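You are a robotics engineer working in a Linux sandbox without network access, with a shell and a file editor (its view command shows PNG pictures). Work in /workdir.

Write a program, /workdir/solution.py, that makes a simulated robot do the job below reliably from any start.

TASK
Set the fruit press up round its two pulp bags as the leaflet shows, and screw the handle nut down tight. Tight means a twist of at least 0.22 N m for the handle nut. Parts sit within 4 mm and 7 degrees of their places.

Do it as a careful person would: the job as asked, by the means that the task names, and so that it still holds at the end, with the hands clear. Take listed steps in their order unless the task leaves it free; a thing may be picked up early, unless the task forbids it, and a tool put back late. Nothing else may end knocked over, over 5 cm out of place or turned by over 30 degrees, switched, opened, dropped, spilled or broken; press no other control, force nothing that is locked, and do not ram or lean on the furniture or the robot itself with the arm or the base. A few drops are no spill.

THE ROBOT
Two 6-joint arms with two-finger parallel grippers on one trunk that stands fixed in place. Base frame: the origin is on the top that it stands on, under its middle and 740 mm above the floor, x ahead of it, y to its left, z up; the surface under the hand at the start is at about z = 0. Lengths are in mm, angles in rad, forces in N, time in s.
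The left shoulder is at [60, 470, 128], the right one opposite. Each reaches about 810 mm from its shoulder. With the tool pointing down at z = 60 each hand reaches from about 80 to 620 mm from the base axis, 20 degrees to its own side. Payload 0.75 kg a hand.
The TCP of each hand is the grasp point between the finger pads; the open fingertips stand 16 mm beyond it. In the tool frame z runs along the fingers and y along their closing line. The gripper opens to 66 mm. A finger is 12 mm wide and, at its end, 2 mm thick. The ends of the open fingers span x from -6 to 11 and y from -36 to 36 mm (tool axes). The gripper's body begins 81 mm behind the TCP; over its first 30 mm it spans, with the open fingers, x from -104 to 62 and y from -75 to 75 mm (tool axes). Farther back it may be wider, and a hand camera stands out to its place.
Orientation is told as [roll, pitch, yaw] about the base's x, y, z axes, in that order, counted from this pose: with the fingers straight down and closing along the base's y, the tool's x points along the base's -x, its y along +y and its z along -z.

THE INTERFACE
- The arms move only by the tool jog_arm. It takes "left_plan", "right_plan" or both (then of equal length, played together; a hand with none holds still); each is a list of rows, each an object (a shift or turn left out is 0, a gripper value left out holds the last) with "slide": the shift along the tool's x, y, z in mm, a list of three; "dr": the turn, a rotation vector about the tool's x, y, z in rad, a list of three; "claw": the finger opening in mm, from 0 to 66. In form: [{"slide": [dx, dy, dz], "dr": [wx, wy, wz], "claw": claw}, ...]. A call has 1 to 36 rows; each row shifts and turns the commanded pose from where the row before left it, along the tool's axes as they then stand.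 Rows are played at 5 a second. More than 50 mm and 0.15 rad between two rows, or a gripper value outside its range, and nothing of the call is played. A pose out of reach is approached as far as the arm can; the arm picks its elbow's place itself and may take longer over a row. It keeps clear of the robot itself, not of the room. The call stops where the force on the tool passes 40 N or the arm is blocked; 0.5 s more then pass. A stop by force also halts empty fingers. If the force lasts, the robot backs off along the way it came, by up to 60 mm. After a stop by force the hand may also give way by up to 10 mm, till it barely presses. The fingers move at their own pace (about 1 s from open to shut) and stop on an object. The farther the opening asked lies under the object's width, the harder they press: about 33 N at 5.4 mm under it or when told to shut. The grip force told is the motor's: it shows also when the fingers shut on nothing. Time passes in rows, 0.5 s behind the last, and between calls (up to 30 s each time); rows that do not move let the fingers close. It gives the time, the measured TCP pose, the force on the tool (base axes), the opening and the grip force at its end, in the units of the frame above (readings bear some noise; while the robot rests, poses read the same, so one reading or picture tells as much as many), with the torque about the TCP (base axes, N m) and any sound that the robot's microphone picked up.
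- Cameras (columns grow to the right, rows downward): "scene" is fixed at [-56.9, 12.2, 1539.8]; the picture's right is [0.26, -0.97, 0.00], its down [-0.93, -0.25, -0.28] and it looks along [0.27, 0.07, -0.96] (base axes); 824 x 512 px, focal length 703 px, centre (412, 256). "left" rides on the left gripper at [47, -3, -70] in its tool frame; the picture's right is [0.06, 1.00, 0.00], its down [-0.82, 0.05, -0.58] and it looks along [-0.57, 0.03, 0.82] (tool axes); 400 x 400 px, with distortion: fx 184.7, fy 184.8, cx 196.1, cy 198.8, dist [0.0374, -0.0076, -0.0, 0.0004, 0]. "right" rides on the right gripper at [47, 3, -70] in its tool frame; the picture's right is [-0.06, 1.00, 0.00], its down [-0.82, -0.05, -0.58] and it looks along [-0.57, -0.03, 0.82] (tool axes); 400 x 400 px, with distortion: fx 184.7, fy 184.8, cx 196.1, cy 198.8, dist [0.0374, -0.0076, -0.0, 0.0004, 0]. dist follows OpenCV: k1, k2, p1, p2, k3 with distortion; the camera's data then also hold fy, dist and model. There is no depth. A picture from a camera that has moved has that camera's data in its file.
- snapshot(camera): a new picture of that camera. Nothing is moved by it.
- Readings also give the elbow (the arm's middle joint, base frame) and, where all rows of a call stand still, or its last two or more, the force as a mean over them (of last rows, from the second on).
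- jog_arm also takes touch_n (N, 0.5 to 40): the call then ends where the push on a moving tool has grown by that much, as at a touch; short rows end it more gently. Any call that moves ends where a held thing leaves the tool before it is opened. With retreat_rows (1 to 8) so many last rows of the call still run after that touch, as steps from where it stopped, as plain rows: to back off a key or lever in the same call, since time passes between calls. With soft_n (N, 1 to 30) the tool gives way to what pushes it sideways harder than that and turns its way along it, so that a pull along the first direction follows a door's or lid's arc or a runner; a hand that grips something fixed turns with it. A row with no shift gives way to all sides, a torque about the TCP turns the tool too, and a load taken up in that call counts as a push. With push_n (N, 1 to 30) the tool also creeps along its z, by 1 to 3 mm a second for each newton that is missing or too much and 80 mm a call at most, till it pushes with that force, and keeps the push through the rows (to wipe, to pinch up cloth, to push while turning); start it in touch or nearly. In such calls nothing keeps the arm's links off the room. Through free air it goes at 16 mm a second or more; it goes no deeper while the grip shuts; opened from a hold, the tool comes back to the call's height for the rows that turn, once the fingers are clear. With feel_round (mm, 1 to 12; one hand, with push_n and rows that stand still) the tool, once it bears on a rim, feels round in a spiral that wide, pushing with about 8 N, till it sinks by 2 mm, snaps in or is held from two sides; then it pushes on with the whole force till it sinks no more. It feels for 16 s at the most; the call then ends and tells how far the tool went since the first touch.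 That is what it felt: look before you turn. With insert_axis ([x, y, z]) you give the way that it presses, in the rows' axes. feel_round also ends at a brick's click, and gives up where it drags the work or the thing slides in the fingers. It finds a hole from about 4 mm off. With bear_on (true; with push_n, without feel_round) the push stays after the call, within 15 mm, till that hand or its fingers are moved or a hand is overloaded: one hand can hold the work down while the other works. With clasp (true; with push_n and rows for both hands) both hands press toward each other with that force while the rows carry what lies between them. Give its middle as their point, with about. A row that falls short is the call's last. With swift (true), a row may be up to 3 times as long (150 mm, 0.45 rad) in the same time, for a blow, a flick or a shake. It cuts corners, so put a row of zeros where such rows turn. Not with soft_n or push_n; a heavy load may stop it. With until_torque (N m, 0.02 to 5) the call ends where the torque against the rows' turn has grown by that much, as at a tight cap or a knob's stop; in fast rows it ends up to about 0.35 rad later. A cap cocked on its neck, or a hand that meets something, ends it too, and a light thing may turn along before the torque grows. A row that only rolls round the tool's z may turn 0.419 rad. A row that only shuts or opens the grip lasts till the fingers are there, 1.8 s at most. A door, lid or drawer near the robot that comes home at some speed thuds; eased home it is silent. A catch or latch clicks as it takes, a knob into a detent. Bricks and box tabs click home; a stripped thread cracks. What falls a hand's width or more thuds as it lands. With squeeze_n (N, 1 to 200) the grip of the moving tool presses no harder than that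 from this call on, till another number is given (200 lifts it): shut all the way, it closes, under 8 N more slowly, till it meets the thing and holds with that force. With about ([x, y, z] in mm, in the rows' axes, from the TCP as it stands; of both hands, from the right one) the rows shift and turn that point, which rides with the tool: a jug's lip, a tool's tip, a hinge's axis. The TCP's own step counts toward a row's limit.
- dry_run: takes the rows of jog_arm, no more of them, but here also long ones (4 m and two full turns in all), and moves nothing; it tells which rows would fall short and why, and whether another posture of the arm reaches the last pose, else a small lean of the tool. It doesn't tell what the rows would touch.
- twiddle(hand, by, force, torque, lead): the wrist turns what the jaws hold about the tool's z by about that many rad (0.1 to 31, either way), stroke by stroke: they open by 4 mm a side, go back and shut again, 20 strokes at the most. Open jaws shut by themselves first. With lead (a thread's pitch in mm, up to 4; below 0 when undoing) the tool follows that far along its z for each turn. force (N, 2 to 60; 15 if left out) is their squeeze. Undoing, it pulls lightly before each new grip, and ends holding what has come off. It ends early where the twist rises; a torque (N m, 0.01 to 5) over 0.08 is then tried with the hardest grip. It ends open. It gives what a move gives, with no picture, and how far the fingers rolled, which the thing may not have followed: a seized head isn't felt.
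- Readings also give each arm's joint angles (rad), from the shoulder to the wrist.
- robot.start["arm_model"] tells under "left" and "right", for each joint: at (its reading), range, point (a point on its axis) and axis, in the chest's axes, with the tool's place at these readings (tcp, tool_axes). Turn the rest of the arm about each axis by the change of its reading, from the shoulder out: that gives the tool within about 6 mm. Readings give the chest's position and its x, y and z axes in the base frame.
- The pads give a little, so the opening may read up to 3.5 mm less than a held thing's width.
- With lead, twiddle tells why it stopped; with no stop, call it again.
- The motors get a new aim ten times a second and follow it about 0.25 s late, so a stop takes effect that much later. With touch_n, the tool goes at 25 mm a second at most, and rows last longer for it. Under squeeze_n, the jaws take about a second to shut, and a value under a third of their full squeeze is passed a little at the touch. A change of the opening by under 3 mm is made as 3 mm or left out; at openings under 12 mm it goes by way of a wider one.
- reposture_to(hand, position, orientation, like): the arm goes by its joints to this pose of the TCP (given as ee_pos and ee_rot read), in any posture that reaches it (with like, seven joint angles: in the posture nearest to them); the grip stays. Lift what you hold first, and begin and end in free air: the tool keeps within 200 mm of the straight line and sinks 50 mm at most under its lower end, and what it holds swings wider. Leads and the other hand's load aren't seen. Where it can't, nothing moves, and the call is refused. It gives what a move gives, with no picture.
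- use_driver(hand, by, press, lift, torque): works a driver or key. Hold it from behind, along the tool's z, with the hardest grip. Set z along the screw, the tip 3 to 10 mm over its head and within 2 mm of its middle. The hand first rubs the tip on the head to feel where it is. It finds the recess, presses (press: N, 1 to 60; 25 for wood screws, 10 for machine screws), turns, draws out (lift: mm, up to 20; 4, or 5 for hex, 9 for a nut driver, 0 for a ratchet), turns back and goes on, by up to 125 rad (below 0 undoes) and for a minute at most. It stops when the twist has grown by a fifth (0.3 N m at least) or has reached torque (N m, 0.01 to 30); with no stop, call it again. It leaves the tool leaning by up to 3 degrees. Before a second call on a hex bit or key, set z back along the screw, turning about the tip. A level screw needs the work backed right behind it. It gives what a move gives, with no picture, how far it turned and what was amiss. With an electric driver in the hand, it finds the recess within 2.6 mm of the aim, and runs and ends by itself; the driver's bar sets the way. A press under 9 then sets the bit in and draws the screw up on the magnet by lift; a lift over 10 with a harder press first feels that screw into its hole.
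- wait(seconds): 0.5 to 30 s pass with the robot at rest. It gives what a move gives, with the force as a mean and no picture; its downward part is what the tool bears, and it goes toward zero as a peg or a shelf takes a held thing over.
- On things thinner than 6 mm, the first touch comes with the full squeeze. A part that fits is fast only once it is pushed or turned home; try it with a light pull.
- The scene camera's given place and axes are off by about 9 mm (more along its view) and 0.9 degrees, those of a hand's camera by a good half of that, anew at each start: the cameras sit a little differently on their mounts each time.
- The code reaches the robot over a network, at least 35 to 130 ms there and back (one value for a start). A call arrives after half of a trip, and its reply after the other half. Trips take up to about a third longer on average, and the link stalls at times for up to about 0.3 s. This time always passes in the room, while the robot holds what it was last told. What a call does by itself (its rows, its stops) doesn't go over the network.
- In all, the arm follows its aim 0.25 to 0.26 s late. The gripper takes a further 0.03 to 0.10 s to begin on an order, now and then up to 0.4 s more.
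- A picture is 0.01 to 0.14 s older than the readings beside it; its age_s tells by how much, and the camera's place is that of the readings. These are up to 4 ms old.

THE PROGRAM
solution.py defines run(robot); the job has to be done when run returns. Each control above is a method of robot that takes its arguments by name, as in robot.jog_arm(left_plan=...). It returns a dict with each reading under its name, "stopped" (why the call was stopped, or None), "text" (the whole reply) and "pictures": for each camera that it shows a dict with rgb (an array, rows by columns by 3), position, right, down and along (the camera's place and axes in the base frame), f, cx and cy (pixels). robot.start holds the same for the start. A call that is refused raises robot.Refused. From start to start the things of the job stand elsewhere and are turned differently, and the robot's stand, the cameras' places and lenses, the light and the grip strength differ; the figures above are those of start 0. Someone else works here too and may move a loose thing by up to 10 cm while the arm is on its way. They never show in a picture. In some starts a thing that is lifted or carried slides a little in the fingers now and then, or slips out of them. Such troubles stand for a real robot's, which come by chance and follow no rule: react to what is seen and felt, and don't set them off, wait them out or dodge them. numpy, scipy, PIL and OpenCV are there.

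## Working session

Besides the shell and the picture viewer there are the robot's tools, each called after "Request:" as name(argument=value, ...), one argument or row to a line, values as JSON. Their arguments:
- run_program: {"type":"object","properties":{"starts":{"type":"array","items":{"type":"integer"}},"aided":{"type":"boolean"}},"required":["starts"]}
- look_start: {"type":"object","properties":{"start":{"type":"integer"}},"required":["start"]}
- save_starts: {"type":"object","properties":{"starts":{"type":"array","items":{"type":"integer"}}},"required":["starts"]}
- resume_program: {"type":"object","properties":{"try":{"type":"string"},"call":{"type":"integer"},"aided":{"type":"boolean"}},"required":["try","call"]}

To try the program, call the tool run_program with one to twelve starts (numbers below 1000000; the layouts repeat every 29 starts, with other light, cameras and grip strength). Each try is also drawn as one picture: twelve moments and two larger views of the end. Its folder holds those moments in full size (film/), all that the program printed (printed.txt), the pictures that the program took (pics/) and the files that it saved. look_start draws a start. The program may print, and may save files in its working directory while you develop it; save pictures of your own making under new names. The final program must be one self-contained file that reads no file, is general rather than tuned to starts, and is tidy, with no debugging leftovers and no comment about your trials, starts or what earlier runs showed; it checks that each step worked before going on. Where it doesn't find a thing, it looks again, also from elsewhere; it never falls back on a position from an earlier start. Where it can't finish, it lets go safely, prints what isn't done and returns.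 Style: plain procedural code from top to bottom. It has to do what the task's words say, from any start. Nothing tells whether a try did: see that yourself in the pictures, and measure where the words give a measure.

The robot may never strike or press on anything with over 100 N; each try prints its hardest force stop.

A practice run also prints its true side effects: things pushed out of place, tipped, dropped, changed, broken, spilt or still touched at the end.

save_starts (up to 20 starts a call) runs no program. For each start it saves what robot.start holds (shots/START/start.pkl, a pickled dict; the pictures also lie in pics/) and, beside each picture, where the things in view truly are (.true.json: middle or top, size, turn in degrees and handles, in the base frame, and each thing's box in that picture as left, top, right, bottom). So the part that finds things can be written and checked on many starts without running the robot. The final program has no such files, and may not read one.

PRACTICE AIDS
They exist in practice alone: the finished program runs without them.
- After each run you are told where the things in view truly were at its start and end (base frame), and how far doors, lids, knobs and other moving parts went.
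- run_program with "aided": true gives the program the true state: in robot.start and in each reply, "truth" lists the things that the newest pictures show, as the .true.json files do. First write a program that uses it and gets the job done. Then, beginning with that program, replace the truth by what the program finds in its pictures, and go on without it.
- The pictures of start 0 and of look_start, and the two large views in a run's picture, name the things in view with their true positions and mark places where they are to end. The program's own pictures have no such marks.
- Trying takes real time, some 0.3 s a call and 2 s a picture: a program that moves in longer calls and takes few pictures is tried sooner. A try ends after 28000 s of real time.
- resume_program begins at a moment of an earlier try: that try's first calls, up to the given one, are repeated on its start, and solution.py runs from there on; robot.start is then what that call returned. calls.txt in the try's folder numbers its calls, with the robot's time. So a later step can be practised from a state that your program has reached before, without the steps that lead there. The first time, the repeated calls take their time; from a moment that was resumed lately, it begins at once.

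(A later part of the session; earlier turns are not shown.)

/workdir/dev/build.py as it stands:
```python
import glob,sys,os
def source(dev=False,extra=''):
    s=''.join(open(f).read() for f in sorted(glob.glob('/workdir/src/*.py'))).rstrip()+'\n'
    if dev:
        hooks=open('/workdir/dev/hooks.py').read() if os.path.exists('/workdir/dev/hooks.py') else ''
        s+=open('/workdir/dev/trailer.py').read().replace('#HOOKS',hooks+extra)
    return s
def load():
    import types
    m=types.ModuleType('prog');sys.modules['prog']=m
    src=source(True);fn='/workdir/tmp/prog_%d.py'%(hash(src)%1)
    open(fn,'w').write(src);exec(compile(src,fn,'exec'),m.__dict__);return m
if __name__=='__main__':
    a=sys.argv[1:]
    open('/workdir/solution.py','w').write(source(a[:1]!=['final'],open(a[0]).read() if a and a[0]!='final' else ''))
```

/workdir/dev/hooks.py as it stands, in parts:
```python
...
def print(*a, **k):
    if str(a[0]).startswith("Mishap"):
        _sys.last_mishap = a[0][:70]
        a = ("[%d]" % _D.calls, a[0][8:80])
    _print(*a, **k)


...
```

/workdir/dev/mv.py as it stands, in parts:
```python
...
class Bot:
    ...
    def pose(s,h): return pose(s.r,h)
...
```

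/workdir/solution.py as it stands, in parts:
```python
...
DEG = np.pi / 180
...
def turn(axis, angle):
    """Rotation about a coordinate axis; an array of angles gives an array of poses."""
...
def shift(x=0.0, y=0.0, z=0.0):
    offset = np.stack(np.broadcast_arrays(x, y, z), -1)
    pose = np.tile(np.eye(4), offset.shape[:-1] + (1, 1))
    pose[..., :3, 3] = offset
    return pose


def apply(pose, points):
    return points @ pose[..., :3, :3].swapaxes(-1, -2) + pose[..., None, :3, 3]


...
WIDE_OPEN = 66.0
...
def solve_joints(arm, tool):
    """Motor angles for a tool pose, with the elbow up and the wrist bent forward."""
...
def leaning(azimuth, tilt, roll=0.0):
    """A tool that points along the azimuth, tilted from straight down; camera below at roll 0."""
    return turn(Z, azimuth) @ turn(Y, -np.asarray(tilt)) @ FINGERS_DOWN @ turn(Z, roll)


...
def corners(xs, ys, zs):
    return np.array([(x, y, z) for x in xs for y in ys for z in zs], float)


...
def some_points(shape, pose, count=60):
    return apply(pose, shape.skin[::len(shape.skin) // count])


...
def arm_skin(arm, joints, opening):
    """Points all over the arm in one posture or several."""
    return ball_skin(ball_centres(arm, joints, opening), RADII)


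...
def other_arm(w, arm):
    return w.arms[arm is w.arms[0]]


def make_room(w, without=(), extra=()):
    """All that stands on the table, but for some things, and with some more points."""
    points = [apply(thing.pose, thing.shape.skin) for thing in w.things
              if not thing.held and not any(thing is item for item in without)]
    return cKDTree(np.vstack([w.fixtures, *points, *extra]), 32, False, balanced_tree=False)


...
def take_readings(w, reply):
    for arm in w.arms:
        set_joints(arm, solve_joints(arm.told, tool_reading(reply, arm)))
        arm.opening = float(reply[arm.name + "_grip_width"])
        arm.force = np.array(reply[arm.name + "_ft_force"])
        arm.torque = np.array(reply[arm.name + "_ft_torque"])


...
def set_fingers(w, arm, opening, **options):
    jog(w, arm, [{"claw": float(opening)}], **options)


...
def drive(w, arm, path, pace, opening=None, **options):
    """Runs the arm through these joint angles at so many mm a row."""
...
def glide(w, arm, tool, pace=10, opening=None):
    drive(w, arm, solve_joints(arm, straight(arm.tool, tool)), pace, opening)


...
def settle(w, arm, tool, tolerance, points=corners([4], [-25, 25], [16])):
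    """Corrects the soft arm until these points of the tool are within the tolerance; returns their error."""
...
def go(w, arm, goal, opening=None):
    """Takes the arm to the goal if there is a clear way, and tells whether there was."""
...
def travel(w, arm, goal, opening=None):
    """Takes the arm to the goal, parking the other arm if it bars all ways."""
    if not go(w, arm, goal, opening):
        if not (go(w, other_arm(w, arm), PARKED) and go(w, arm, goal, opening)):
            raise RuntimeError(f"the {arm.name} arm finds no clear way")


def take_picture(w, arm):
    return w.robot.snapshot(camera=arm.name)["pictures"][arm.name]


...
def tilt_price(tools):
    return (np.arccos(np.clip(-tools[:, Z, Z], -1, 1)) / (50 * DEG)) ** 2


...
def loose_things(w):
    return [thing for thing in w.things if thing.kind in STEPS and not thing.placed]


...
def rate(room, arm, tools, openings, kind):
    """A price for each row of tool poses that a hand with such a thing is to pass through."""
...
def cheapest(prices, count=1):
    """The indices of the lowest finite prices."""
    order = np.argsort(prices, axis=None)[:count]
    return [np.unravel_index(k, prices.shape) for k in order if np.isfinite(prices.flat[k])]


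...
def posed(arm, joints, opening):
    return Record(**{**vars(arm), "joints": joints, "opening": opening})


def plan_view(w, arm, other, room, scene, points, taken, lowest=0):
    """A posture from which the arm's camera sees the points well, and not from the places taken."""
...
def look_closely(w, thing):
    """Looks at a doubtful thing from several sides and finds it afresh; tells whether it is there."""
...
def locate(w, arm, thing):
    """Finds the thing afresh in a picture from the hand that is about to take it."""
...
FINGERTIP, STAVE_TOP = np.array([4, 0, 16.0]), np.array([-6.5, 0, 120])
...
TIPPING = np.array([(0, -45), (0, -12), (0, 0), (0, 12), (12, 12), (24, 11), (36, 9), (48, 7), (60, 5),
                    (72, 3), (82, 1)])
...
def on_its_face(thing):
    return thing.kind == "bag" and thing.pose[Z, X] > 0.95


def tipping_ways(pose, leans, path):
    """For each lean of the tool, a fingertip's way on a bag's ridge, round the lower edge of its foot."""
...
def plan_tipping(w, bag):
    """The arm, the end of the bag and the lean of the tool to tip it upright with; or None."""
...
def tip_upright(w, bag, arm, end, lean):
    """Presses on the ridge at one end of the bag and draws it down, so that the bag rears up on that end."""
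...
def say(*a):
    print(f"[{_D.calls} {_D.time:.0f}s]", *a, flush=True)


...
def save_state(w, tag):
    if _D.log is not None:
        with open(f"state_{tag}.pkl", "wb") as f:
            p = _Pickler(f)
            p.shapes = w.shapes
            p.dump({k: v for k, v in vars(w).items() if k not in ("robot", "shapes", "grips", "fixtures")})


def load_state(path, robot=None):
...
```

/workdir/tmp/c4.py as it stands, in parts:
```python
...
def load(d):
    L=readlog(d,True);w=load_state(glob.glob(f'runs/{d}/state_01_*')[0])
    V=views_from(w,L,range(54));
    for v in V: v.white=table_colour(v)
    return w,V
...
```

```bash
cd /workdir && cat dev/trailer.py dev/hooks.py | head -150; cat src/30_parts.py | sed -n 1,199p
```

```text
# ================================================================ DEV ONLY
import pickle as _pk, time as _tm, os as _os, traceback as _tb, sys as _sys
np.set_printoptions(precision=2, suppress=True, linewidth=220)
_D = Record(calls=0, time=0.0, cpu0=_tm.process_time(), log=None, n=0)


def say(*a):
    print(f"[{_D.calls} {_D.time:.0f}s]", *a, flush=True)


class _Proxy:
    def __init__(s, robot):
        s.r, s.start, s.Refused = robot, robot.start, getattr(robot, "Refused", Exception)
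        s.put("start", {}, robot.start)

    def put(s, name, kw, reply):
        _D.time = reply.get("time", _D.time)
        if _D.log is None:
            return
        r = dict(reply)
        r["pictures"] = {c: dict(p, rgb=cv2.imencode(".png", np.asarray(p["rgb"], np.uint8))[1])
                         for c, p in (r.get("pictures") or {}).items()}
        _pk.dump((name, kw, r), _D.log); _D.log.flush()

    def __getattr__(s, name):
        def call(**kw):
            reply = getattr(s.r, name)(**kw)
            _D.calls += 1
            s.put(name, kw, reply)
            return reply
        return call


class _Pickler(_pk.Pickler):
    def persistent_id(s, o):
        return next((k for k, v in s.shapes.items() if v is o), None) if isinstance(o, Record) else None


def save_state(w, tag):
    if _D.log is not None:
        with open(f"state_{tag}.pkl", "wb") as f:
            p = _Pickler(f)
            p.shapes = w.shapes
            p.dump({k: v for k, v in vars(w).items() if k not in ("robot", "shapes", "grips", "fixtures")})


def load_state(path, robot=None):
    if not hasattr(_D, "shapes"):
        _D.shapes = {k: e.make() for k, e in KINDS.items()}
        _D.grips, _D.fixtures = {k: usual_grips(k, _D.shapes[k]) for k in GRIPS}, fixtures()
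    u = _pk.Unpickler(open(path, "rb") if isinstance(path, str) else __import__("io").BytesIO(path))
    u.persistent_load = _D.shapes.get
    w = Record(**{"attempt": None, "last_spot": None, "surveys": 1, "move": None, **u.load()}, robot=robot, fixtures=_D.fixtures, shapes=_D.shapes, grips=_D.grips)
    for t in w.things + ([w.move.thing] if w.move else []):
        t.shape, t.sure = w.shapes[t.kind], getattr(t, "sure", True)
    for a in w.arms:
        a.failures = getattr(a, "failures", [])
    return w


def _hook(name, after=None, before=None):
    if name not in globals():
        return
    f = globals()[name]

    def g(*a, **k):
        if before:
            before(*a, **k)
        r = f(*a, **k)
        if after:
            after(r, *a, **k)
        return r
    globals()[name] = g


_hook("map_table", lambda r, w, v: say("map", len(w.things), "cpu %.0f" % (_tm.process_time() - _D.cpu0),
      " ".join("%s %.2f" % (t.kind[:2], t.merit) for t in w.things if t.merit < 0.4)))
#HOOKS
_run = run


def run(robot, record=True):
    _D.log = open("log.pkl", "wb") if record else None
    try:
        _run(_Proxy(robot))
    except Exception:
        say("CRASH", _tb.format_exc()[-600:])
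    say("END cpu %.0f" % (_tm.process_time() - _D.cpu0), "MB", __import__("resource").getrusage(0).ru_maxrss // 1024)
_T = Record(f=None)


def tr(*a):
    if _T.f is None:
        _T.f = open("trace.txt", "w") if _D.log else _sys.stdout
    print(f"[{_D.calls} {_D.time:.0f}]", *a, file=_T.f, flush=True)


def _d(a, b):
    s = pose_step(inv(a) @ b)
    return "(%.1f %.1f %.1f | %.1f %.1f %.1f)" % (*s[:3], *(s[3:] / DEG))


def _p(t):
    return "%s %.2f at %s up %s" % (t.kind, t.merit, middle_of(t).round(), t.pose[2, :3].round(2)) if t else None


def _plan0(w):
    _D.n += 1
    save_state(w, "%02d_%s_c%d" % (_D.n, next_kind(w), _D.calls))


def _plan1(w, m):
    tr("==== MOVE", _D.n, m.thing.kind, m.arm.name, m.goal, "usual" if m.usual else "held" if m.arm.load else "AWKWARD slant %.0f" % min(norm(pose_step(inv(m.grip) @ f @ m.hold)[3:]) / DEG for f in flips(m.thing.shape)),
       "tilt %.0f/%.0f w %.0f" % (np.arccos(-(m.thing.pose @ m.grip)[2, 2]) / DEG, np.arccos(-(m.seat @ m.hold)[2, 2]) / DEG, m.width), "from", middle_of(m.thing).round(), "to", m.seat[:3, 3].round(),
       "lift", m.lift[:3, 3].round(), "cpu %.0f" % (_tm.process_time() - _D.cpu0))


_hook("plan_move", None, _plan0)
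_hook("carry_out", None, _plan1)
_hook("locate", lambda r, w, a, t: tr("locate", _d(_T.p, t.pose), "merit %.2f" % t.merit),
      lambda w, a, t: setattr(_T, "p", t.pose))
_hook("fit_to_press", lambda r, w, v, t, s, c=None: tr("fit" if c else "CHECK", *[_d(_T.p, x.pose) + " sup %.2f n %d" % (x.support, x.points_seen) for x in t],
      "views", *["%.2f/%d" % (x.support, x.points_seen) + _d(tool_pose(x.arm, x.joints) @ x.arm.mount, x.pose) for x in v]),
      lambda w, v, t, s, c=None: t and setattr(_T, "p", t[0].pose))
_hook("as_it_leans", lambda r, w, v, t: tr("LEAN", round(heading(inv(w.tray) @ t.pose) / DEG / 45) * 45 % 360, "r %.1f" % norm(apply(inv(w.tray) @ r.pose, STAVE_TOP)[0, :2]), "sup %.2f" % r.support))
_hook("push_upright", None, lambda w, s, t, r: say("PUSH stave", round(heading(inv(w.tray) @ s.pose) / DEG / 45) * 45 % 360, r))
_hook("check_seat", lambda r, w, m: tr("seated", _d(m.seat, m.thing.pose)))
_hook("settle", lambda r, w, a, tool, *p: tr("settle %d calls" % (_D.calls - _T.c), "%.1f" % r),
      lambda *a: setattr(_T, "c", _D.calls))
_hook("glide", lambda r, w, a, tool, *p: tr("   glide %.0f" % norm((_T.g - tool)[:3, 3]), "err", ((a.tool @ inv(tool) @ _T.f0(a, tool)) - _T.f0(a, tool))[:3, 3].round(1), "F", a.force, "Tz %.2f" % a.torque[2]),
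      lambda w, a, *p: setattr(_T, "g", a.tool))
_T.f0 = lambda a, tool: tool @ a.grip if a.load else tool
_hook("set_fingers", lambda r, w, a, o, **k: tr("fingers", a.name, o, "->", a.opening))
_hook("go", lambda r, w, a, g, *o: tr("travel", r, a.name, "err %.1f" % norm((a.tool - tool_pose(a, g))[:3, 3])))
_hook("find_route", lambda r, *a: tr("   route", None if r is None else "%d pts mingap %.0f" % (len(r[1]), r[1].min())))
_hook("lower", lambda r, w, a, seat, *p: tr("lower", r, _d(seat, a.load.pose)))
_hook("jiggle", lambda r, w, a: tr("jiggle z", a.load.pose[2, 3].round(1)))

_hook("work_on", None, lambda w, s: (tr("RECOVER", s, _sys.last_mishap), save_state(w, "rec_c%d" % _D.calls)))
_sys.last_mishap = None
_print = print


def print(*a, **k):
    if str(a[0]).startswith("Mishap"):
        _sys.last_mishap = a[0][:70]
        a = ("[%d]" % _D.calls, a[0][8:80])
    _print(*a, **k)
# ---------------------------------------------------------------- the shapes of the things

def outline(points, z):
    return np.c_[np.array(points, float), np.full(len(points), float(z))]


def circle(radius, z, count=24, centre=(0, 0), start=0.0):
    angles = start + np.arange(count) * 2 * np.pi / count
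    return outline(radius * np.c_[np.cos(angles), np.sin(angles)] + centre, z)


def oblong(half_x, half_y, z, centre=(0, 0)):
    return outline(np.array([[1, 1], [-1, 1], [-1, -1], [1, -1]]) * (half_x, half_y) + centre, z)


def arc(radius, half_angle, count):
    angles = np.linspace(-half_angle, half_angle, count)
    return radius * np.c_[np.cos(angles), np.sin(angles)]


def loft(rings, hollow=False):
    """Vertices and triangles of the solid through these rings; a hollow one closes on itself."""
    count, levels = len(rings[0]), len(rings)
    here, ahead = np.arange(count), np.roll(np.arange(count), -1)
    faces = []
    for level in range(levels if hollow else levels - 1):
        low, high = level * count, (level + 1) % levels * count
        faces += [np.c_[low + here, low + ahead, high + ahead],
                  np.c_[low + here, high + ahead, high + here]]
    if not hollow:
        hub, top = np.full(count, levels * count), (levels - 1) * count
        faces += [np.c_[hub, ahead, here], np.c_[hub + 1, top + here, top + ahead]]
        rings = list(rings) + [rings[0].mean(0), rings[-1].mean(0)]
    return np.vstack(rings), np.vstack(faces)


def lathe(profile, count=24, centre=(0, 0), hollow=False, start=0.0):
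    return loft([circle(radius, z, count, centre, start) for radius, z in profile], hollow)


def box(half_x, half_y, low, high, centre=(0, 0)):
    return loft([oblong(half_x, half_y, z, centre) for z in (low, high)])


def moved(pose, solid):
    return apply(pose, solid[0]), solid[1]


def rod(start, end, radius):
    """A round bar between two points of the x-z plane."""
    run = np.subtract(end, start)
    return moved(shift(start[0], 0, start[1]) @ turn(Y, np.arctan2(*run)),
                 lathe([(radius, 0), (radius, norm(run))], 10))


def skin_points(triangles, spacing):
    """Points all over the triangles, about so far apart."""
    points = []
    for triangle in triangles:
        sides = norm(np.roll(triangle, 1, 0) - np.roll(triangle, 2, 0), axis=1)
        apex, first, second = np.roll(triangle, -sides.argmin(), 0)
        across = np.linspace(first, second, int(2 * sides.min() / spacing) + 2)
        along = np.linspace(0, 1, int(2 * sides.max() / spacing) + 2)[:, None, None]
        points.append((apex + along * (across - apex)).reshape(-1, 3))
    points = np.vstack(points)
    cells = np.round(points / spacing).astype(int) @ [1 << 24, 1 << 12, 1]
    return points[np.unique(cells, return_index=True)[1]]


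def make_shape(colour, solids, marks=(), crease=0.85, spacing=2.5):
    """Faces, edges and skin of a thing; marks are outlines drawn on faces that look up."""
    triangles, edges = [], []
    for vertices, faces in solids:
        corner = vertices[faces]
        normals = unit(np.cross(corner[:, 1] - corner[:, 0], corner[:, 2] - corner[:, 0]))
        ends = np.vstack([faces[:, [0, 1]], faces[:, [1, 2]], faces[:, [2, 0]]])
        order = np.argsort(ends.min(1) * len(vertices) + ends.max(1), kind="stable")
        one, other = normals[order[0::2] % len(faces)], normals[order[1::2] % len(faces)]
        edge = np.concatenate([vertices[ends[order[0::2]]], one[:, None], other[:, None]], 1)
        edges.append(edge[(one * other).sum(1) < 0.9999])
        triangles.append(corner)
    for mark in marks:
        up = np.tile([0, 0, 1.0], (len(mark), 1))
        edges.append(np.stack([mark, np.roll(mark, -1, 0), up, up], 1))
    triangles, edges = np.vstack(triangles), np.vstack(edges)
    bend = (edges[:, 2] * edges[:, 3]).sum(1)
    skin = skin_points(triangles, spacing)
    low, high = triangles.min((0, 1)), triangles.max((0, 1))
    return Record(colour=colour, triangles=triangles, edges=edges, drawn=bend > 0.9999,
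                  sharp=(bend < crease) | (bend > 0.9999), skin=skin, low=low, high=high,
                  middle=(low + high) / 2, radius=norm(skin - (low + high) / 2, axis=1).max())


SPINDLE = [(7.5, 56), (7.5, 245), (5.2, 253)]
RACK_FLOOR = 8.0


def spindle_shape():
    return make_shape("grey", [lathe(SPINDLE, 12)], crease=0.75)


def base_shape():
    solids = [lathe([(102.5, 38.1), (112, 67.1), (106.9, 67.1), (99.1, 49)], 48),
              lathe(SPINDLE, 12), box(10, 20, 49, 56.2), rod((-105, 44.5), (-132, 39), 6.8)]
    for leg in turn(Z, np.arange(3) * 120 * DEG):
        solids += [moved(leg, lathe([(16, 0), (16, 5.5)], 16, (112.6, 0))),
                   moved(leg, rod((114.7, 6), (89.4, 42), 9))]
    return make_shape("red", solids, crease=0.75)


def floor_shape():
    octagon = [(apothem / np.cos(np.pi / 8), z)
               for apothem, z in ((59.5, 6), (58, 21.8), (55.35, 21.8), (55.35, 6))]
    wedge = loft([outline([(63.7, -tip), (74.4, -heel), (74.4, heel), (63.7, tip)], z)
                  for tip, heel, z in ((3.07, 7.35, 6), (1.44, 5.83, 21.75))])
    solids = [lathe([(80, 0), (80, 24), (76, 24), (73.55, 6)], 48),
              lathe(octagon, 8, hollow=True, start=np.pi / 8)]
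    solids += [moved(turn(Z, (k + 0.5) * np.pi / 4), wedge) for k in range(8)]
    solids += [box(8.6, 15.2, 6, 16.5, (0, y)) for y in (-38.7, 38.7)]
    return make_shape("grey", solids, [oblong(10.4, 20.6, 6.02)])


def stave_shape():
    return make_shape("wood", [loft([
        outline(np.r_[arc(radius, np.arcsin(21 / radius), 7), [(60, 21), (60, -21)]] - (66.5, 0), z)
        for radius, z in ((73, 0), (73, 94), (69.2, 94.01), (69.2, 112), (66, 120))])])


def bag_shape():
    return make_shape("purple", [loft([
        outline(arc(radius, np.arccos(flat / radius), 15) - (31, 0), z)
        for radius, flat, z in ((49.2, 12, 0), (51.7, 11.2, 6.5), (51.2, 11.2, 87.6),
                                (48.1, 12.1, 91.5))])], crease=-2)


def hoop_shape():
    ring = lathe([(72.8, 0), (72.8, 17.6), (70.8, 17.6), (70.8, 0)], 48, hollow=True)
    return make_shape("dark", [ring] + [box(5.5, 11, 0.8, 17.2, (0, y)) for y in (-82.5, 82.5)])


def board_shape():
    rim = arc(58.5, np.arccos(0.84 / 58.5), 19)
    stations = [0, 6, 12, 18]
    notch = np.c_[np.interp(range(19), stations, [0.84, 9.5, 9.5, 0.84]),
                  np.interp(range(19), stations, [-9.7, -9.7, 9.7, 9.7])]
    slab = loft([np.array([(*inner, 0), (*inner, 15.6), (*outer, 15.6), (*outer, 0)])
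                 for inner, outer in zip(notch, rim)])
    pegs = [lathe([(4.9, 15.6), (4.9, 36), (2.7, 40)], 12, (24, y)) for y in (-26, 26)]
    return make_shape("wood", [moved(shift(-29.5), solid) for solid in [slab] + pegs], crease=0.8)


def block_shape():
    return make_shape("wood", [box(41, 12, 0, 34)],
                      [circle(5.5, 34.01, 16, (x, 0)) for x in (-24, 24)])


def plate_shape():
    return make_shape("green", [box(20, 52, 0, 21.8)], [circle(8.6, 21.81, 16)])


def washer_shape():
    return make_shape("brass", [lathe([(20.6, 0), (20.6, 11), (9, 11), (9, 0)], hollow=True)])


def nut_shape():
    solids = [lathe([(17.5, 0), (17.5, 33.7), (8.3, 33.7), (8.3, 0)], hollow=True)]
    ball = [(9.2 * np.sin(a), 16 - 9.2 * np.cos(a)) for a in np.linspace(0.2, np.pi - 0.2, 7)]
    for side in (1, -1):
        solids += [rod((side * 15, 16), (side * 56, 16), 5), lathe(ball, 12, (side * 56, 0))]
    return make_shape("red", solids, crease=0.6)


def rack_shape():
    return make_shape("wood", [box(50, 144.9, 0, RACK_FLOOR)] + [
        box(4.2, 145, 0, 28.3, (x, 0)) for x in (-46.2, -22.2, 22.2, 46.2)], spacing=4)


def leaflet_shape():
    return make_shape("pale", [moved(turn(Y, 29.5 * DEG), box(1, 211, 1, 305))], spacing=6)


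# How to make each shape, how many there are, and after how many degrees it looks the same again.
KINDS = {kind: Record(make=make, count=count, period=period) for kind, make, count, period in (
    ("base", base_shape, 1, 360), ("rack", rack_shape, 1, 180), ("leaflet", leaflet_shape, 1, 360),
    ("floor", floor_shape, 1, 180), ("bag", bag_shape, 2, 360), ("hoop", hoop_shape, 1, 180),
    ("plate", plate_shape, 1, 180), ("washer", washer_shape, 1, 15), ("nut", nut_shape, 1, 180),
    ("stave", stave_shape, 8, 360), ("board", board_shape, 2, 360), ("block", block_shape, 2, 180),
    ("spindle", spindle_shape, 0, 15))}

MASSES = {"floor": 0.47, "bag": 0.32, "hoop": 0.2, "nut": 0.2}

# These are the same upside down.
REVERSIBLE = ("bag", "hoop", "block", "plate", "washer")


def flips(shape):
    """No turn, and a half turn about each axis through the middle of the shape."""
    middle = shift(*shape.middle)
    return middle @ [np.eye(4), *(turn(axis, np.pi) for axis in (X, Y, Z))] @ inv(middle)
```

```bash
cd /workdir && ls runs/036_start96/*.pkl && sed -n 30,38p runs/036_start96/calls.txt | cut -c1-150 && cat src/85_survey.py && cat src/92_staves.py && cat src/10_geometry.py | sed -n 1,81p
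```

```text
runs/036_start96/log.pkl
runs/036_start96/state_01_bag_c0.pkl
runs/036_start96/state_02_bag_c9.pkl
runs/036_start96/state_03_bag_c35.pkl
runs/036_start96/state_rec_c0.pkl
30 78.0 s jog_arm
31 78.1 s snapshot
32 80.5 s jog_arm
33 80.7 s snapshot
34 88.5 s jog_arm
35 91.2 s jog_arm
36 91.3 s snapshot
37 99.2 s jog_arm
38 101.8 s jog_arm


# ---------------------------------------------------------------- getting to know the table

# Tool poses of the left arm for the survey: x, y, z, azimuth, tilt, roll; the right one mirrors them.
SURVEY = [(250, 250, 340, -45, 40, 150), (470, 220, 340, -60, 45, 130), (620, 300, 340, -40, 55, 180),
          (600, 410, 340, 0, 50, 160), (430, 410, 340, 20, 25, 110), (240, 130, 340, -90, 45, 90),
          (300, 410, 340, -30, 0, 0), (330, 200, 330, -70, 55, 0), (330, 400, 340, -100, 40, -60),
          (250, 330, 340, -20, 20, -100), (400, 330, 340, 0, 45, -140)]
TABLE_SPOTS = corners((100, 380, 660), range(-560, 561, 280), [0])


def make_world(robot):
    w = Record(robot=robot, things=[], arms=[], fixtures=fixtures(), tray=None, move=None,
               attempt=None, last_spot=None, surveys=0,
               shapes={kind: entry.make() for kind, entry in KINDS.items()})
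    w.grips = {kind: usual_grips(kind, w.shapes[kind]) for kind in GRIPS}
    for name, sense in (("left", -1), ("right", 1)):
        picture, stand = robot.start["pictures"][name], shift(60, -470.0 * sense, 128)
        arm = Record(name=name, sense=sense, stand=stand, offsets=np.zeros(6), errors=np.zeros(18),
                     lead=np.zeros(6), load=None, failures=[], white=np.array([128, 120, 108.0]))
        arm.lens = Record(fx=picture["f"], fy=picture["fy"], cx=picture["cx"], cy=picture["cy"],
                          k1=picture["dist"][0], k2=picture["dist"][1])
        arm.told = Record(sense=sense, stand=stand, offsets=np.zeros(6),
                          mount=inv(tool_reading(robot.start, arm)) @ camera_pose(picture))
        arm.mount = arm.told.mount
        w.arms.append(arm)
    take_readings(w, robot.start)
    return w


def swing(w, arm, goal):
    """Moves the joints straight to the goal; for use high above the table."""
    drive(w, arm, np.linspace(arm.joints, goal, 30)[1:], 44)
    return True


def rise_from_start(w):
    for arm in w.arms:
        outward = unit((arm.tool - arm.stand)[:3, 3] * (1, 1, 0))
        lean = step_pose(np.r_[0, 0, 0, np.cross(outward, (0, 0, 25 * DEG)) @ arm.tool[:3, :3]])
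        glide(w, arm, shift(z=max(0, 335 - arm.tool[Z, 3])) @ arm.tool @ lean, 25)
    swing(w, w.arms[1], PARKED)


def survey(w, move):
    """Pictures of the whole table from both hands, each time from somewhat other sides."""
    swerve, w.surveys = (0, 20, -20, 10, -10)[w.surveys % 5], w.surveys + 1
    views = []
    for arm in w.arms:
        move(w, other_arm(w, arm), PARKED)
        room, side, pictures = room_round(w, arm), -arm.sense, []
        for x, y, z, azimuth, tilt, roll in SURVEY:
            tool = shift(x, side * y, z) @ leaning(*np.array([
                side * (azimuth + swerve), tilt, side * roll]) * DEG)
            goal = np.clip(solve_joints(arm, tool), JOINT_LOW + 0.06, JOINT_HIGH - 0.06)
            if (move is swing or clearance(room, arm, goal, arm.opening) > 20) and move(w, arm, goal):
                pictures.append(take_picture(w, arm))
        if not w.things:
            arm.mount = mount_from_fingers(arm, pictures)
        views += [make_view(w, arm, picture) for picture in pictures]
    return views


def look_round(w, points, lowest, scene, count=7):
    """Pictures of these points from several sides, by the hands that can come near them."""
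    views, target = [], points.mean(0)
    arms = sorted(w.arms, key=lambda arm: -norm(arm.stand[:3, 3] - target))
    for arm, wanted in zip(arms, (count // 2, count)):
        other = other_arm(w, arm)
        for attempt in range(wanted - len(views)):
            vantage = plan_view(w, arm, posed(other, PARKED, WIDE_OPEN), make_room(w), scene, points,
                                [view.pose[:3, 3] for view in views], lowest)
            if vantage is not None and go(w, other, PARKED, WIDE_OPEN) and go(w, arm, vantage, WIDE_OPEN):
                views.append(look(w, arm))
    return views


def top_layer(w):
    """The parts in the press that nothing rests on yet."""
    for kind in list(STEPS)[::-1]:
        layer = [thing for thing in of_kind(w, kind) if thing.placed]
        if layer:
            return [] if kind == "nut" else layer
    return []


def follow_press(w, views):
    """Moves the press in the scene if the views show it pushed aside; tells whether they do."""
    base = of_kind(w, "base")[0]
    guesses = shift(*corners((0, -12, 12), (0, -12, 12), [0]).T) @ base.pose
    found = best_fit(with_things(w, [thing for thing in w.things if thing is not base]),
                     views, "base", guesses)
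    if found.merit < LEAST_MERIT or misfit(found.pose, base.pose, circle(100, 50)) < 3.5:
        return False
    push = found.pose @ inv(base.pose)
    w.tray = push @ w.tray
    for thing in w.things:
        if thing is base or thing.placed:
            thing.pose = push @ thing.pose
    return True


def recheck(w, views, thing):
    """Fits a loose thing afresh if the views show its place, and forgets it if it is not there."""
    seen = filling(views, thing, w.things)[1]
    if seen > 0.8 and standing(thing.pose):
        forget(w, thing)
        found = best_fit(w, views, thing.kind, [thing.pose])
        if found.merit > LEAST_MERIT:
            thing.sure = thing.sure and found.merit > 0.6 * thing.merit
            thing.pose, thing.merit = found.pose, found.merit
            w.things.append(thing)
    elif seen > 0.8:
        thing.sure = False


def recheck_placed(w, views, thing):
    """Casts doubt on a part in the press if the views show that it has been knocked out of place."""
    share, seen = filling(views, thing, w.things)
    trial = make_thing(w, thing.kind, thing.pose, spread(3, 3, 1.5, 2, 2, 6))
    adjust(views, [trial], [trial if item is thing else item for item in w.things], (7, 4, 2), None, False)
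    if seen > 0.8 and (share < 0.55 or (trial.support > 0.3 and not sits_in(trial, thing.pose, 1.3))):
        thing.placed = thing.sure = False


def look_closely(w, thing):
    """Looks at a doubtful thing from several sides and finds it afresh; tells whether it is there."""
    scene = [item for item in w.things if item is not thing]
    views = look_round(w, some_points(thing.shape, thing.pose), 60, scene)
    forget(w, thing)
    found = seek(w, views, thing.kind, [middle_of(thing)], thing.shape.radius + 50, [thing.pose])
    if not found or found.merit < LEAST_MERIT:
        return False
    found.regrips = thing.regrips
    w.things.append(found)
    if found.kind == next_kind(w):
        found.placed = any(sits_in(found, seat, 0.8) for place in free_places(w, found.kind) for seat in place)
    return True


def search(w, views, spots, reach_out):
    """Seeks the missing parts in these views, and looks closely at all that is doubtful."""
    ruled_out = []
    for _ in range(3):
        for kind in (kind for kind in missing(w) if kind in STEPS):
            hints = [fit.pose for fit in standing_fits(w, views, colour_volume(w, views, [kind]), kind)]
            while kind in missing(w):
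                found = seek(w, views, kind, spots, reach_out, hints, ruled_out)
                if not found:
                    break
                found.sure = False
                w.things.append(found)
        mistaken = [middle_of(thing) for thing in loose_things(w)
                    if not thing.sure and not look_closely(w, thing)]
        if not mistaken:
            return
        ruled_out += mistaken


def faint(thing):
    """Whether a fallen wooden part is seen so poorly that the rack's bars might have been taken for it."""
    return thing.shape.colour == "wood" and not standing(thing.pose) and thing.merit < 0.55


def challenge(w, views, thing):
    """Puts a clearly better match from anywhere on the table in the place of a faintly seen thing."""
    forget(w, thing)
    rival = seek(w, views, thing.kind, TABLE_SPOTS, 170, ruled_out=[middle_of(thing)])
    if rival and rival.merit > max(thing.merit, 0.4) + 0.1:
        thing, rival.sure = rival, False
    w.things.append(thing)


def find_again(w, spot):
    """Looks round the spot of a mishap, and then over the whole table if a thing is still in doubt."""
    if spot is not None:
        views = look_round(w, points_round(spot), 165, w.things)
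        at_press = norm(w.tray[:2, 3] - spot[:2]) < 200
        if at_press:
            follow_press(w, views)
        for thing in loose_things(w):
            if norm((middle_of(thing) - spot)[:2]) < 260:
                recheck(w, views, thing)
        search(w, views, [spot], 220)
        for thing in top_layer(w) if at_press else []:
            recheck_placed(w, views, thing)
        if not all(thing.sure for thing in loose_things(w)):
            search(w, views, [spot], 220)
    for thing in loose_things(w):
        if not thing.sure:
            look_closely(w, thing)
    if missing(w) or any(map(faint, loose_things(w))):
        views = survey(w, go)
        for thing in loose_things(w) + of_kind(w, "rack"):
            recheck(w, views, thing)
        discover(w, views, [kind for kind in missing(w) if kind not in STEPS])
        for thing in filter(faint, loose_things(w)):
            challenge(w, views, thing)
        search(w, views, TABLE_SPOTS, 170)


# ---------------------------------------------------------------- keeping the staves upright

FINGERTIP, STAVE_TOP = np.array([4, 0, 16.0]), np.array([-6.5, 0, 120])
# A stave whose top has come this close to the spindle bars the way to a board.
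TIPPED = 54.0


def as_it_leans(w, views, stave):
    """A copy of a stave in the press, leaning as the views show it."""
    trials = [make_thing(w, "stave", stave.pose @ turn(Y, -lean * DEG), spread(0.4, 0.6, 0.4, 0.6, 1.2, 1))
              for lean in range(-1, 8)]
    for trial in trials:
        adjust(views, [trial], [trial if item is stave else item for item in w.things], (3, 2), None, False)
    return max(trials, key=lambda trial: trial.support)


def push_upright(w, stave, tipped, radius):
    """Reaches in with shut fingers, and pushes a tipped stave's top out to this radius; it then falls upright."""
    azimuth, tilt, roll = corners(range(0, 360, 20), range(0, 51, 10), range(0, 360, 90)).T * DEG
    tips = apply(tipped.pose, STAVE_TOP + [(20, 0, 45), (-10, 0, 16), (-10, 0, -11)])
    ways = shift(*tips.T) @ (leaning(azimuth, tilt, roll) @ shift(*-FINGERTIP))[:, None]
    room, shut = make_room(w, [stave], [apply(tipped.pose, tipped.shape.skin)]), np.zeros(len(ways))
    prices = [tilt_price(ways[:, 0]) + 3 * rate(room, arm, ways[:, :2], shut, None)
              + rate(room, arm, ways[:, 1:], shut, None) for arm in w.arms]
    for side, way in cheapest(np.array(prices)):
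        arm, (outside, above, inside) = w.arms[side], ways[way]
        balls, outward = apply(inside, hand_centres(0)), stave.pose[:3, X] * (1, 1, 0)
        fronts = (balls - w.tray[:3, 3]) @ outward + HAND[:, 3]
        front = fronts[balls[:, Z] < apply(stave.pose, STAVE_TOP)[0, Z]].max()
        pushed = shift(*outward * (radius - front)) @ inside
        travel(w, other_arm(w, arm), PARKED)
        set_fingers(w, arm, 0)
        travel(w, arm, solve_joints(arm, outside))
        settle(w, arm, above, 2)
        for tool, pace in ((inside, 6), (pushed, 3), (inside, 6), (above, 8), (outside, 10)):
            glide(w, arm, tool, pace)


def straighten_staves(w):
    """Looks into the press, and stands up the staves that have tipped inward."""
    hoop = of_kind(w, "hoop")[0]
    for radius in (53.5, 55.5, 57):
        views = look_round(w, apply(w.tray, circle(55, 130)), 165, w.things, 4)
        fit_to_press(w, views, [], 6)
        recheck_placed(w, views, hoop)
        if not hoop.placed:
            raise RuntimeError("the hoop has slid off its seat")
        pairs = [(stave, as_it_leans(w, views, stave)) for stave in of_kind(w, "stave")]
        pairs = [(stave, seen) for stave, seen in pairs
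                 if norm(apply(inv(w.tray) @ seen.pose, STAVE_TOP)[0, :2]) < TIPPED]
        if not pairs:
            return
        for stave, tipped in pairs:
            push_upright(w, stave, tipped, radius)
"""Builds the fruit press round its two pulp bags and screws the handle nut down.

The hand cameras find the parts and calibrate both arms on them. Each part is then looked at,
picked up, measured in the fingers, lowered to its place and looked at again.
Lengths are in mm and angles in rad; a pose is a 4 x 4 matrix in the base frame.
"""
from types import SimpleNamespace as Record

import cv2
import numpy as np
from numpy.linalg import inv, norm
from scipy.linalg import block_diag
from scipy.optimize import linear_sum_assignment
from scipy.sparse.csgraph import dijkstra
from scipy.spatial import cKDTree
from scipy.spatial.transform import Rotation

DEG = np.pi / 180
X, Y, Z = 0, 1, 2


# ---------------------------------------------------------------- poses

def turn(axis, angle):
    """Rotation about a coordinate axis; an array of angles gives an array of poses."""
    angle = np.asarray(angle, float)
    pose = np.tile(np.eye(4), angle.shape + (1, 1))
    i, j = (axis + 1) % 3, (axis + 2) % 3
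    pose[..., i, i] = pose[..., j, j] = np.cos(angle)
    pose[..., j, i] = np.sin(angle)
    pose[..., i, j] = -np.sin(angle)
    return pose


def shift(x=0.0, y=0.0, z=0.0):
    offset = np.stack(np.broadcast_arrays(x, y, z), -1)
    pose = np.tile(np.eye(4), offset.shape[:-1] + (1, 1))
    pose[..., :3, 3] = offset
    return pose


def apply(pose, points):
    return points @ pose[..., :3, :3].swapaxes(-1, -2) + pose[..., None, :3, 3]


def step_pose(step):
    """Pose from a shift and a rotation vector."""
    pose = shift(*step[:3])
    pose[:3, :3] = cv2.Rodrigues(np.array(step[3:], float))[0]
    return pose


def pose_step(pose):
    return np.r_[pose[:3, 3], Rotation.from_matrix(pose[:3, :3]).as_rotvec()]


def twists(pose):
    """Turns a small step in the pose's own axes into a twist about the base's origin."""
    rotation = pose[:3, :3]
    matrix = block_diag(rotation, rotation)
    matrix[:3, 3:] = np.cross(pose[:3, 3], rotation.T).T
    return matrix


def heading(pose):
    return np.arctan2(pose[Y, X], pose[X, X])


def wrap(angle):
    return (angle + np.pi) % (2 * np.pi) - np.pi


def unit(vectors):
    return vectors / (norm(vectors, axis=-1, keepdims=True) + 1e-12)


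def spread(x, y, z, roll, pitch, yaw):
    """Uncertainty of a pose in its own axes, from mm and degrees."""
    return np.diag([x, y, z, roll * DEG, pitch * DEG, yaw * DEG])
```

```bash
cd /workdir && sed -n 162,168p runs/036_start96/calls.txt | cut -c1-150; cat > tmp/r4.py <<'EOF'

def knock(w, bag):
    azimuth, tilt, roll = corners(range(0, 360, 20), range(0, 41, 10), range(0, 360, 90)).T * DEG
    tips = apply(bag.pose, np.array([(45, 0, 130), (45, 0, 76), (-35, 0, 82), (-35, 0, 150.0)]))
    ways = shift(*tips.T) @ (leaning(azimuth, tilt, roll) @ shift(*-FINGERTIP))[:, None]
    room, shut = make_room(w, [bag]), np.zeros(len(ways))
    behind = (ways[:, 0, :3, Z] @ bag.pose[:3, X]) > 0.01
    prices = [tilt_price(ways[:, 0]) + 50 * behind + rate(room, arm, ways, shut, None) for arm in w.arms]
    for side, way in cheapest(np.array(prices)):
        arm = w.arms[side]
        set_fingers(w, arm, 0)
        travel(w, arm, solve_joints(arm, ways[way][0]))
        for tool, pace in zip(ways[way][1:], (8, 4, 10)):
            glide(w, arm, tool, pace)


def run(robot):
    w = load_state("/workdir/runs/036_start96/state_03_bag_c35.pkl", robot)
    take_readings(w, robot.start)
    bag = [t for t in loose_things(w) if t.kind == "bag"][0]
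    knock(w, bag)
    bag.pose = bag.pose @ shift(-19.8) @ turn(Y, -np.pi / 2) @ shift(19.8)
    look_closely(w, bag)
    bag = [t for t in loose_things(w) if t.kind == "bag"][0]
    say(bag.pose.round(3).tolist(), bag.merit)
    glide(w, w.arms[0], shift(z=5) @ w.arms[0].tool)
    save_state(w, "found")
    say("FOUND")
    if on_its_face(bag):
        plan = plan_tipping(w, bag)
        say(plan[0].name, plan[2][0][:3, 2])
        tip_upright(w, bag, *plan)
        bag = [t for t in loose_things(w) if t.kind == "bag"][0]
        say(bag.pose.round(3).tolist(), bag.merit)
EOF
python dev/build.py tmp/r4.py && python -c "import ast;ast.parse(open('solution.py').read())"
```

```text
162 347.3 s jog_arm
163 348.6 s jog_arm
164 349.6 s jog_arm
165 351.6 s jog_arm
166 351.7 s snapshot
167 360.1 s jog_arm
168 364.8 s jog_arm
```

Request:
resume_program(
  try="036_start96",
  call=165,
)

```text
start 96: the program ran to its end; ended at 489 s after 45 calls; force stops 0; side effects: none; picture: runs/037_start96/film.png
truly, at the start (base frame, mm): press base middle [400.0, 92.0, 124.0], turned -91.0 degrees; cage floor middle [325.0, 325.0, 12.0], turned -90.0 degrees; oak stave middle [411.0, 521.0, 60.0], turned -50.0 degrees; oak stave middle [621.0, 580.0, 60.0], turned 176.0 degrees; oak stave middle [511.0, 258.0, 68.0], turned 58.0 degrees; oak stave middle [633.0, 494.0, 60.0], turned -65.0 degrees; oak stave middle [544.0, 505.0, 68.0], turned -90.0 degrees; oak stave middle [438.0, 275.0, 60.0], turned -45.0 degrees; oak stave middle [145.0, 348.0, 60.0], turned -32.0 degrees; oak stave middle [548.0, 613.0, 60.0], turned 9.0 degrees; cage hoop middle [269.0, 554.0, 9.0], turned 64.0 degrees; pulp bag middle [639.0, 112.0, 46.0], turned -134.0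 degrees; half-moon board middle [344.0, -228.0, 20.0], turned 96.0 degrees; press block middle [169.0, -65.0, 17.0], turned 12.0 degrees; pulp bag middle [521.0, -157.0, 46.0], turned -59.0 degrees; half-moon board middle [487.0, -391.0, 20.0], turned 112.0 degrees
truly, at the end (base frame, mm): press base middle [400.0, 92.0, 124.0], turned -91.0 degrees; cage floor middle [405.0, 92.0, 62.0], turned -92.0 degrees; oak stave middle [411.0, 521.0, 60.0], turned -50.0 degrees; oak stave middle [621.0, 580.0, 60.0], turned 176.0 degrees; oak stave middle [511.0, 258.0, 68.0], turned 58.0 degrees; oak stave middle [633.0, 494.0, 60.0], turned -65.0 degrees; oak stave middle [544.0, 505.0, 68.0], turned -90.0 degrees; oak stave middle [438.0, 275.0, 60.0], turned -45.0 degrees; oak stave middle [145.0, 348.0, 60.0], turned -32.0 degrees; oak stave middle [548.0, 613.0, 60.0], turned 9.0 degrees; cage hoop middle [269.0, 554.0, 9.0], turned 64.0 degrees; pulp bag middle [95.0, 197.0, 21.0], turned -113.0 degrees; half-moon board middle [344.0, -228.0, 20.0], turned 96.0 degrees; press block middle [169.0, -65.0, 17.0], turned 12.0 degrees; pulp bag middle [375.0, 91.0, 102.0], turned 89.0 degrees; half-moon board middle [487.0, -391.0, 20.0], turned 112.0 degrees
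[21 412s] [[0.007, 0.372, -0.928, 142.695], [0.01, 0.928, 0.372, 180.181], [1.0, -0.011, 0.003, 20.359], [0.0, 0.0, 0.0, 1.0]] 0.5575394855577266
[22 416s] FOUND
[22 416s] left [-0.5   0.   -0.87]
[45 489s] [[-0.004, -0.382, 0.924, 53.628], [0.013, -0.924, -0.382, 216.817], [1.0, 0.01, 0.008, 20.238], [0.0, 0.0, 0.0, 1.0]] 0.5650000190866652
[45 489s] END cpu 9 MB 202
```

```bash
cd /workdir && cut -c1-200 runs/037_start96/trace.txt | tail -32; sed -n 186,200p runs/037_start96/calls.txt; ls runs/037_start96/film
```

```text
[22 416]    route 44 pts mingap 49
[23 423] travel True left err 2.1
[24 423] locate (2.5 1.1 0.8 | -0.0 -0.4 -0.0) merit 0.65
[25 427] fingers left 0 -> 0.0
[26 428]    glide 29 err [-0.7  0.7  0.2] F [ 0.3 -0.6  2.4] Tz -0.02
[26 428] settle 1 calls 1.1
[28 434]    glide 64 err [-1.8 -0.4 -1.3] F [-0.2 -0.5 -1.8] Tz 0.04
[28 434]    route 45 pts mingap 39
[29 442] travel True left err 2.1
[29 442]    route 65 pts mingap 40
[30 448] travel True right err 1.1
[31 448] travel True left err 2.3
[31 448]    route 22 pts mingap 34
[32 454] travel True right err 2.5
[33 454] travel True left err 2.5
[33 454]    route 34 pts mingap 32
[35 463] travel True right err 2.0
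[36 463]    route 62 pts mingap 42
[37 469] travel True right err 3.8
[37 469]    route 32 pts mingap 45
[38 473] travel True left err 3.8
[39 473] travel True right err 3.9
[39 473]    route 22 pts mingap 47
[40 478] travel True left err 1.6
[41 478] travel True right err 3.8
[41 478]    route 48 pts mingap 46
[42 484] travel True left err 3.4
[43 484] travel True right err 3.6
[43 484]    route 32 pts mingap 53
[44 489] travel True left err 2.0
[45 489] SEEK bag 7 views 1 spots: bag 0.57 at [ 96. 199.  21.] up [1.   0.01 0.01] cpu 9
[45 489] CLOSELY True False
186 412.6 s snapshot
187 416.4 s jog_arm
188 423.0 s jog_arm
189 423.1 s snapshot
190 426.6 s jog_arm
191 428.5 s jog_arm
192 431.9 s jog_arm
193 434.1 s jog_arm
194 442.0 s jog_arm
195 447.9 s jog_arm
196 448.0 s snapshot
197 453.6 s jog_arm
198 453.7 s snapshot
199 461.6 s jog_arm
200 463.0 s jog_arm
00_294s.png
01_310s.png
02_330s.png
03_330s.png
04_349s.png
05_368s.png
06_388s.png
07_412s.png
08_442s.png
09_442s.png
10_469s.png
11_489s.png
```

```bash
cd /workdir && cat > tmp/g1.py <<'EOF'
import sys,pickle,numpy as np
sys.path.insert(0,'dev')
np.set_printoptions(precision=1,suppress=True,linewidth=200)
run=sys.argv[1];a,b=int(sys.argv[2]),int(sys.argv[3])
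f=open(f'runs/{run}/log.pkl','rb');k=0
while True:
    try:n,kw,r=pickle.load(f)
    except EOFError:break
    if a<=k<=b and n=='jog_arm':
        h='left' if 'left_plan' in kw else 'right'
        print(k,len(kw[h+'_plan']),r['time'],np.array(r[h+'_ee_pos']),np.degrees(r[h+'_ee_rot']),np.array(r[h+'_ft_force']),r['stopped'],[l for l in r['text'].split('\n') if 'sound' in l or 'heard' in l])
    k+=1
EOF
python tmp/g1.py 037_start96 22 29; cat dev/pics.py | head -20
```

```text
22 1 416.4 [ 78.3 232.2 111.5] [ -2.9 -24.6 -56.7] [-0.3 -1.2 -1.2] None []
23 29 423.0 [138.  176.7 103.5] [ -0.4 -29.2 161.4] [-1.  -0.3  1.1] None []
25 1 426.6 [138.1 176.9 102.3] [ -0.7 -29.4 161.6] [-0.6  1.  -0.3] None []
26 6 428.5 [135.  178.7  73.5] [ -1.  -29.9 161.6] [ 0.3 -0.6  2.4] None []
27 14 431.9 [177.9 161.4  31.3] [ -1.2 -30.2 161.9] [-1.4  1.7  1.4] None []
28 8 434.1 [201.7 150.1  87.3] [ -1.1 -30.2 161.5] [-0.2 -0.5 -1.8] None []
29 36 442.0 [237.9 454.1 335.8] [ -0.1 -25.1  -5.8] [1.2 0.5 2.2] None []
import sys,pickle,cv2,numpy as np
def readlog(d):
    f=open(f'/workdir/runs/{d}/log.pkl','rb');L=[]
    while True:
        try: L.append(pickle.load(f))
        except EOFError: return L
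def sheet(d,calls,f=1,cols=4,out='/workdir/tmp/a.png',box=None):
    L=readlog(d);ims=[]
    for c in calls:
        n,kw,r=L[c]
        if n!='snapshot': continue
        im=cv2.imdecode(r['pictures'][kw['camera']]['rgb'],1)[...,::-1].copy()
        if box: im=im[box[1]:box[3],box[0]:box[2]]
        im=cv2.resize(im,None,fx=f,fy=f,interpolation=cv2.INTER_CUBIC if f>=1 else cv2.INTER_AREA)
        ims.append(cv2.putText(im,f'{c} {kw["camera"]}',(5,15),0,.5,(0,255,255)))
    while len(ims)%cols: ims.append(ims[0]*0)
    cv2.imwrite(out,np.vstack([np.hstack(ims[i:i+cols]) for i in range(0,len(ims),cols)]))
if __name__=='__main__':
    calls=[]
    for a in sys.argv[4:]:
```

```bash
cd /workdir && cat > tmp/r5.py <<'EOF'

def run(robot):
    global INSET
    w = load_state("/workdir/runs/037_start96/state_found.pkl", robot)
    take_readings(w, robot.start)
    bag = [t for t in loose_things(w) if t.kind == "bag"][0]
    arm, end, lean = plan_tipping(w, bag)
    other = other_arm(w, arm)
    way = tipping_ways(bag.pose @ end, lean, TIPPING)[0]
    holder = posed(arm, solve_joints(arm, way[2]), 0)
    room = make_room(w, extra=[arm_skin(holder, solve_joints(arm, way), 66)])
    side = apply(bag.pose @ end, np.array([(60, 300, 0.0)]))[0]
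    vantage = plan_view(w, other, holder, room, w.things[:0], some_points(bag.shape, bag.pose), [apply(bag.pose @ end, np.array([(100, 0, -200.0)]))[0]], 60)
    go(w, other, vantage, WIDE_OPEN)
    for INSET, scale in ((11, 1.8), (15, 2.6), (9, 2.6)):
        path = TIPPING * (1, 1)
        path = np.c_[path[:, 0], np.where(path[:, 1] > 0, path[:, 1] * scale, path[:, 1])]
        way = tipping_ways(bag.pose @ end, lean, path)[0]
        travel(w, arm, solve_joints(arm, way[0]), WIDE_OPEN)
        try:
            locate(w, arm, bag)
        except RuntimeError:
            say("changed")
            return
        way = tipping_ways(bag.pose @ end, lean, path)[0]
        set_fingers(w, arm, 0)
        settle(w, arm, way[1], 1)
        edge = bag.pose @ end @ shift(-19.8) @ turn(Y, np.pi / 2)
        corner = inv(way[2]) @ edge @ shift(-INSET, 0, 40)
        offset = np.eye(4)
        last = way[1]
        for k in range(2, len(way)):
            arm.joints = solve_joints(arm, last)
            drive(w, arm, solve_joints(arm, way[k:k + 1]), 4)
            last = way[k]
            say(INSET, path[k], "aim", (inv(edge) @ way[k] @ corner)[:3, 3].round(1), "is", (inv(edge) @ arm.tool @ corner)[:3, 3].round(1), "F", (edge[:3, :3].T @ arm.force).round(1))
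            if k in (3, 5, 7, 10):
                take_picture(w, other)
        arm.joints = solve_joints(arm, last)
        glide(w, arm, shift(z=10) @ arm.tool @ shift(z=-55), 9)
        take_picture(w, other)
EOF
python dev/build.py tmp/r5.py && python -c "import ast;ast.parse(open('solution.py').read())"
```

```text
(no output)
```

Request:
resume_program(
  try="037_start96",
  call=187,
)

```text
start 96: the program ran to its end; ended at 439 s after 8 calls; force stops 1, the hardest at 48 N; side effects: press bag is still touched; picture: runs/038_start96/film.png
truly, at the start (base frame, mm): press base middle [400.0, 92.0, 124.0], turned -91.0 degrees; cage floor middle [325.0, 325.0, 12.0], turned -90.0 degrees; oak stave middle [411.0, 521.0, 60.0], turned -50.0 degrees; oak stave middle [621.0, 580.0, 60.0], turned 176.0 degrees; oak stave middle [511.0, 258.0, 68.0], turned 58.0 degrees; oak stave middle [633.0, 494.0, 60.0], turned -65.0 degrees; oak stave middle [544.0, 505.0, 68.0], turned -90.0 degrees; oak stave middle [438.0, 275.0, 60.0], turned -45.0 degrees; oak stave middle [145.0, 348.0, 60.0], turned -32.0 degrees; oak stave middle [548.0, 613.0, 60.0], turned 9.0 degrees; cage hoop middle [269.0, 554.0, 9.0], turned 64.0 degrees; pulp bag middle [639.0, 112.0, 46.0], turned -134.0 degrees; half-moon board middle [344.0, -228.0, 20.0], turned 96.0 degrees; press block middle [169.0, -65.0, 17.0], turned 12.0 degrees; pulp bag middle [521.0, -157.0, 46.0], turned -59.0 degrees; half-moon board middle [487.0, -391.0, 20.0], turned 112.0 degrees
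truly, at the end (base frame, mm): press base middle [400.0, 92.0, 124.0], turned -91.0 degrees; cage floor middle [405.0, 92.0, 62.0], turned -92.0 degrees; oak stave middle [411.0, 521.0, 60.0], turned -50.0 degrees; oak stave middle [621.0, 580.0, 60.0], turned 176.0 degrees; oak stave middle [511.0, 258.0, 68.0], turned 58.0 degrees; oak stave middle [633.0, 494.0, 60.0], turned -65.0 degrees; oak stave middle [544.0, 505.0, 68.0], turned -90.0 degrees; oak stave middle [438.0, 275.0, 60.0], turned -45.0 degrees; oak stave middle [145.0, 348.0, 60.0], turned -32.0 degrees; oak stave middle [548.0, 613.0, 60.0], turned 9.0 degrees; cage hoop middle [269.0, 554.0, 9.0], turned 64.0 degrees; pulp bag middle [99.0, 195.0, 21.0], turned -112.0 degrees; half-moon board middle [344.0, -228.0, 20.0], turned 96.0 degrees; pulp bag middle [375.0, 91.0, 102.0], turned 89.0 degrees; half-moon board middle [487.0, -391.0, 20.0], turned 112.0 degrees; press block middle [326.0, -435.0, 17.0], turned -15.0 degrees
[7 437s] 11 [0. 0.] aim [-11.  -0.  40.] is [-12.1  -0.8  40.8] F [-0.1  1.4  4.6]
[8 439s] CRASH in run
    _run(_Proxy(robot))
    ~~~~^^^^^^^^^^^^^^^
  File "solution.py", line 3014, in run
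    drive(w, arm, solve_joints(arm, way[k:k + 1]), 4)
    ~~~~~^^^^^^^^^^^^^^^^^^^^^^^^^^^^^^^^^^^^^^^^^^^^
  File "solution.py", line 1405, in drive
    return jog(w, arm, rows, **options)
  File "solution.py", line 2898, in g
    r = f(*a, **k)
  File "solution.py", line 1353, in jog
    raise RuntimeError(f"the {arm.name} arm was {stop.split(';')[0]}")
RuntimeError: the left arm was stopped in row 6 (left hand): the force on the tool passed its limit at 48 N (the readings are from after the stop)

[8 439s] END cpu 1 MB 121
```

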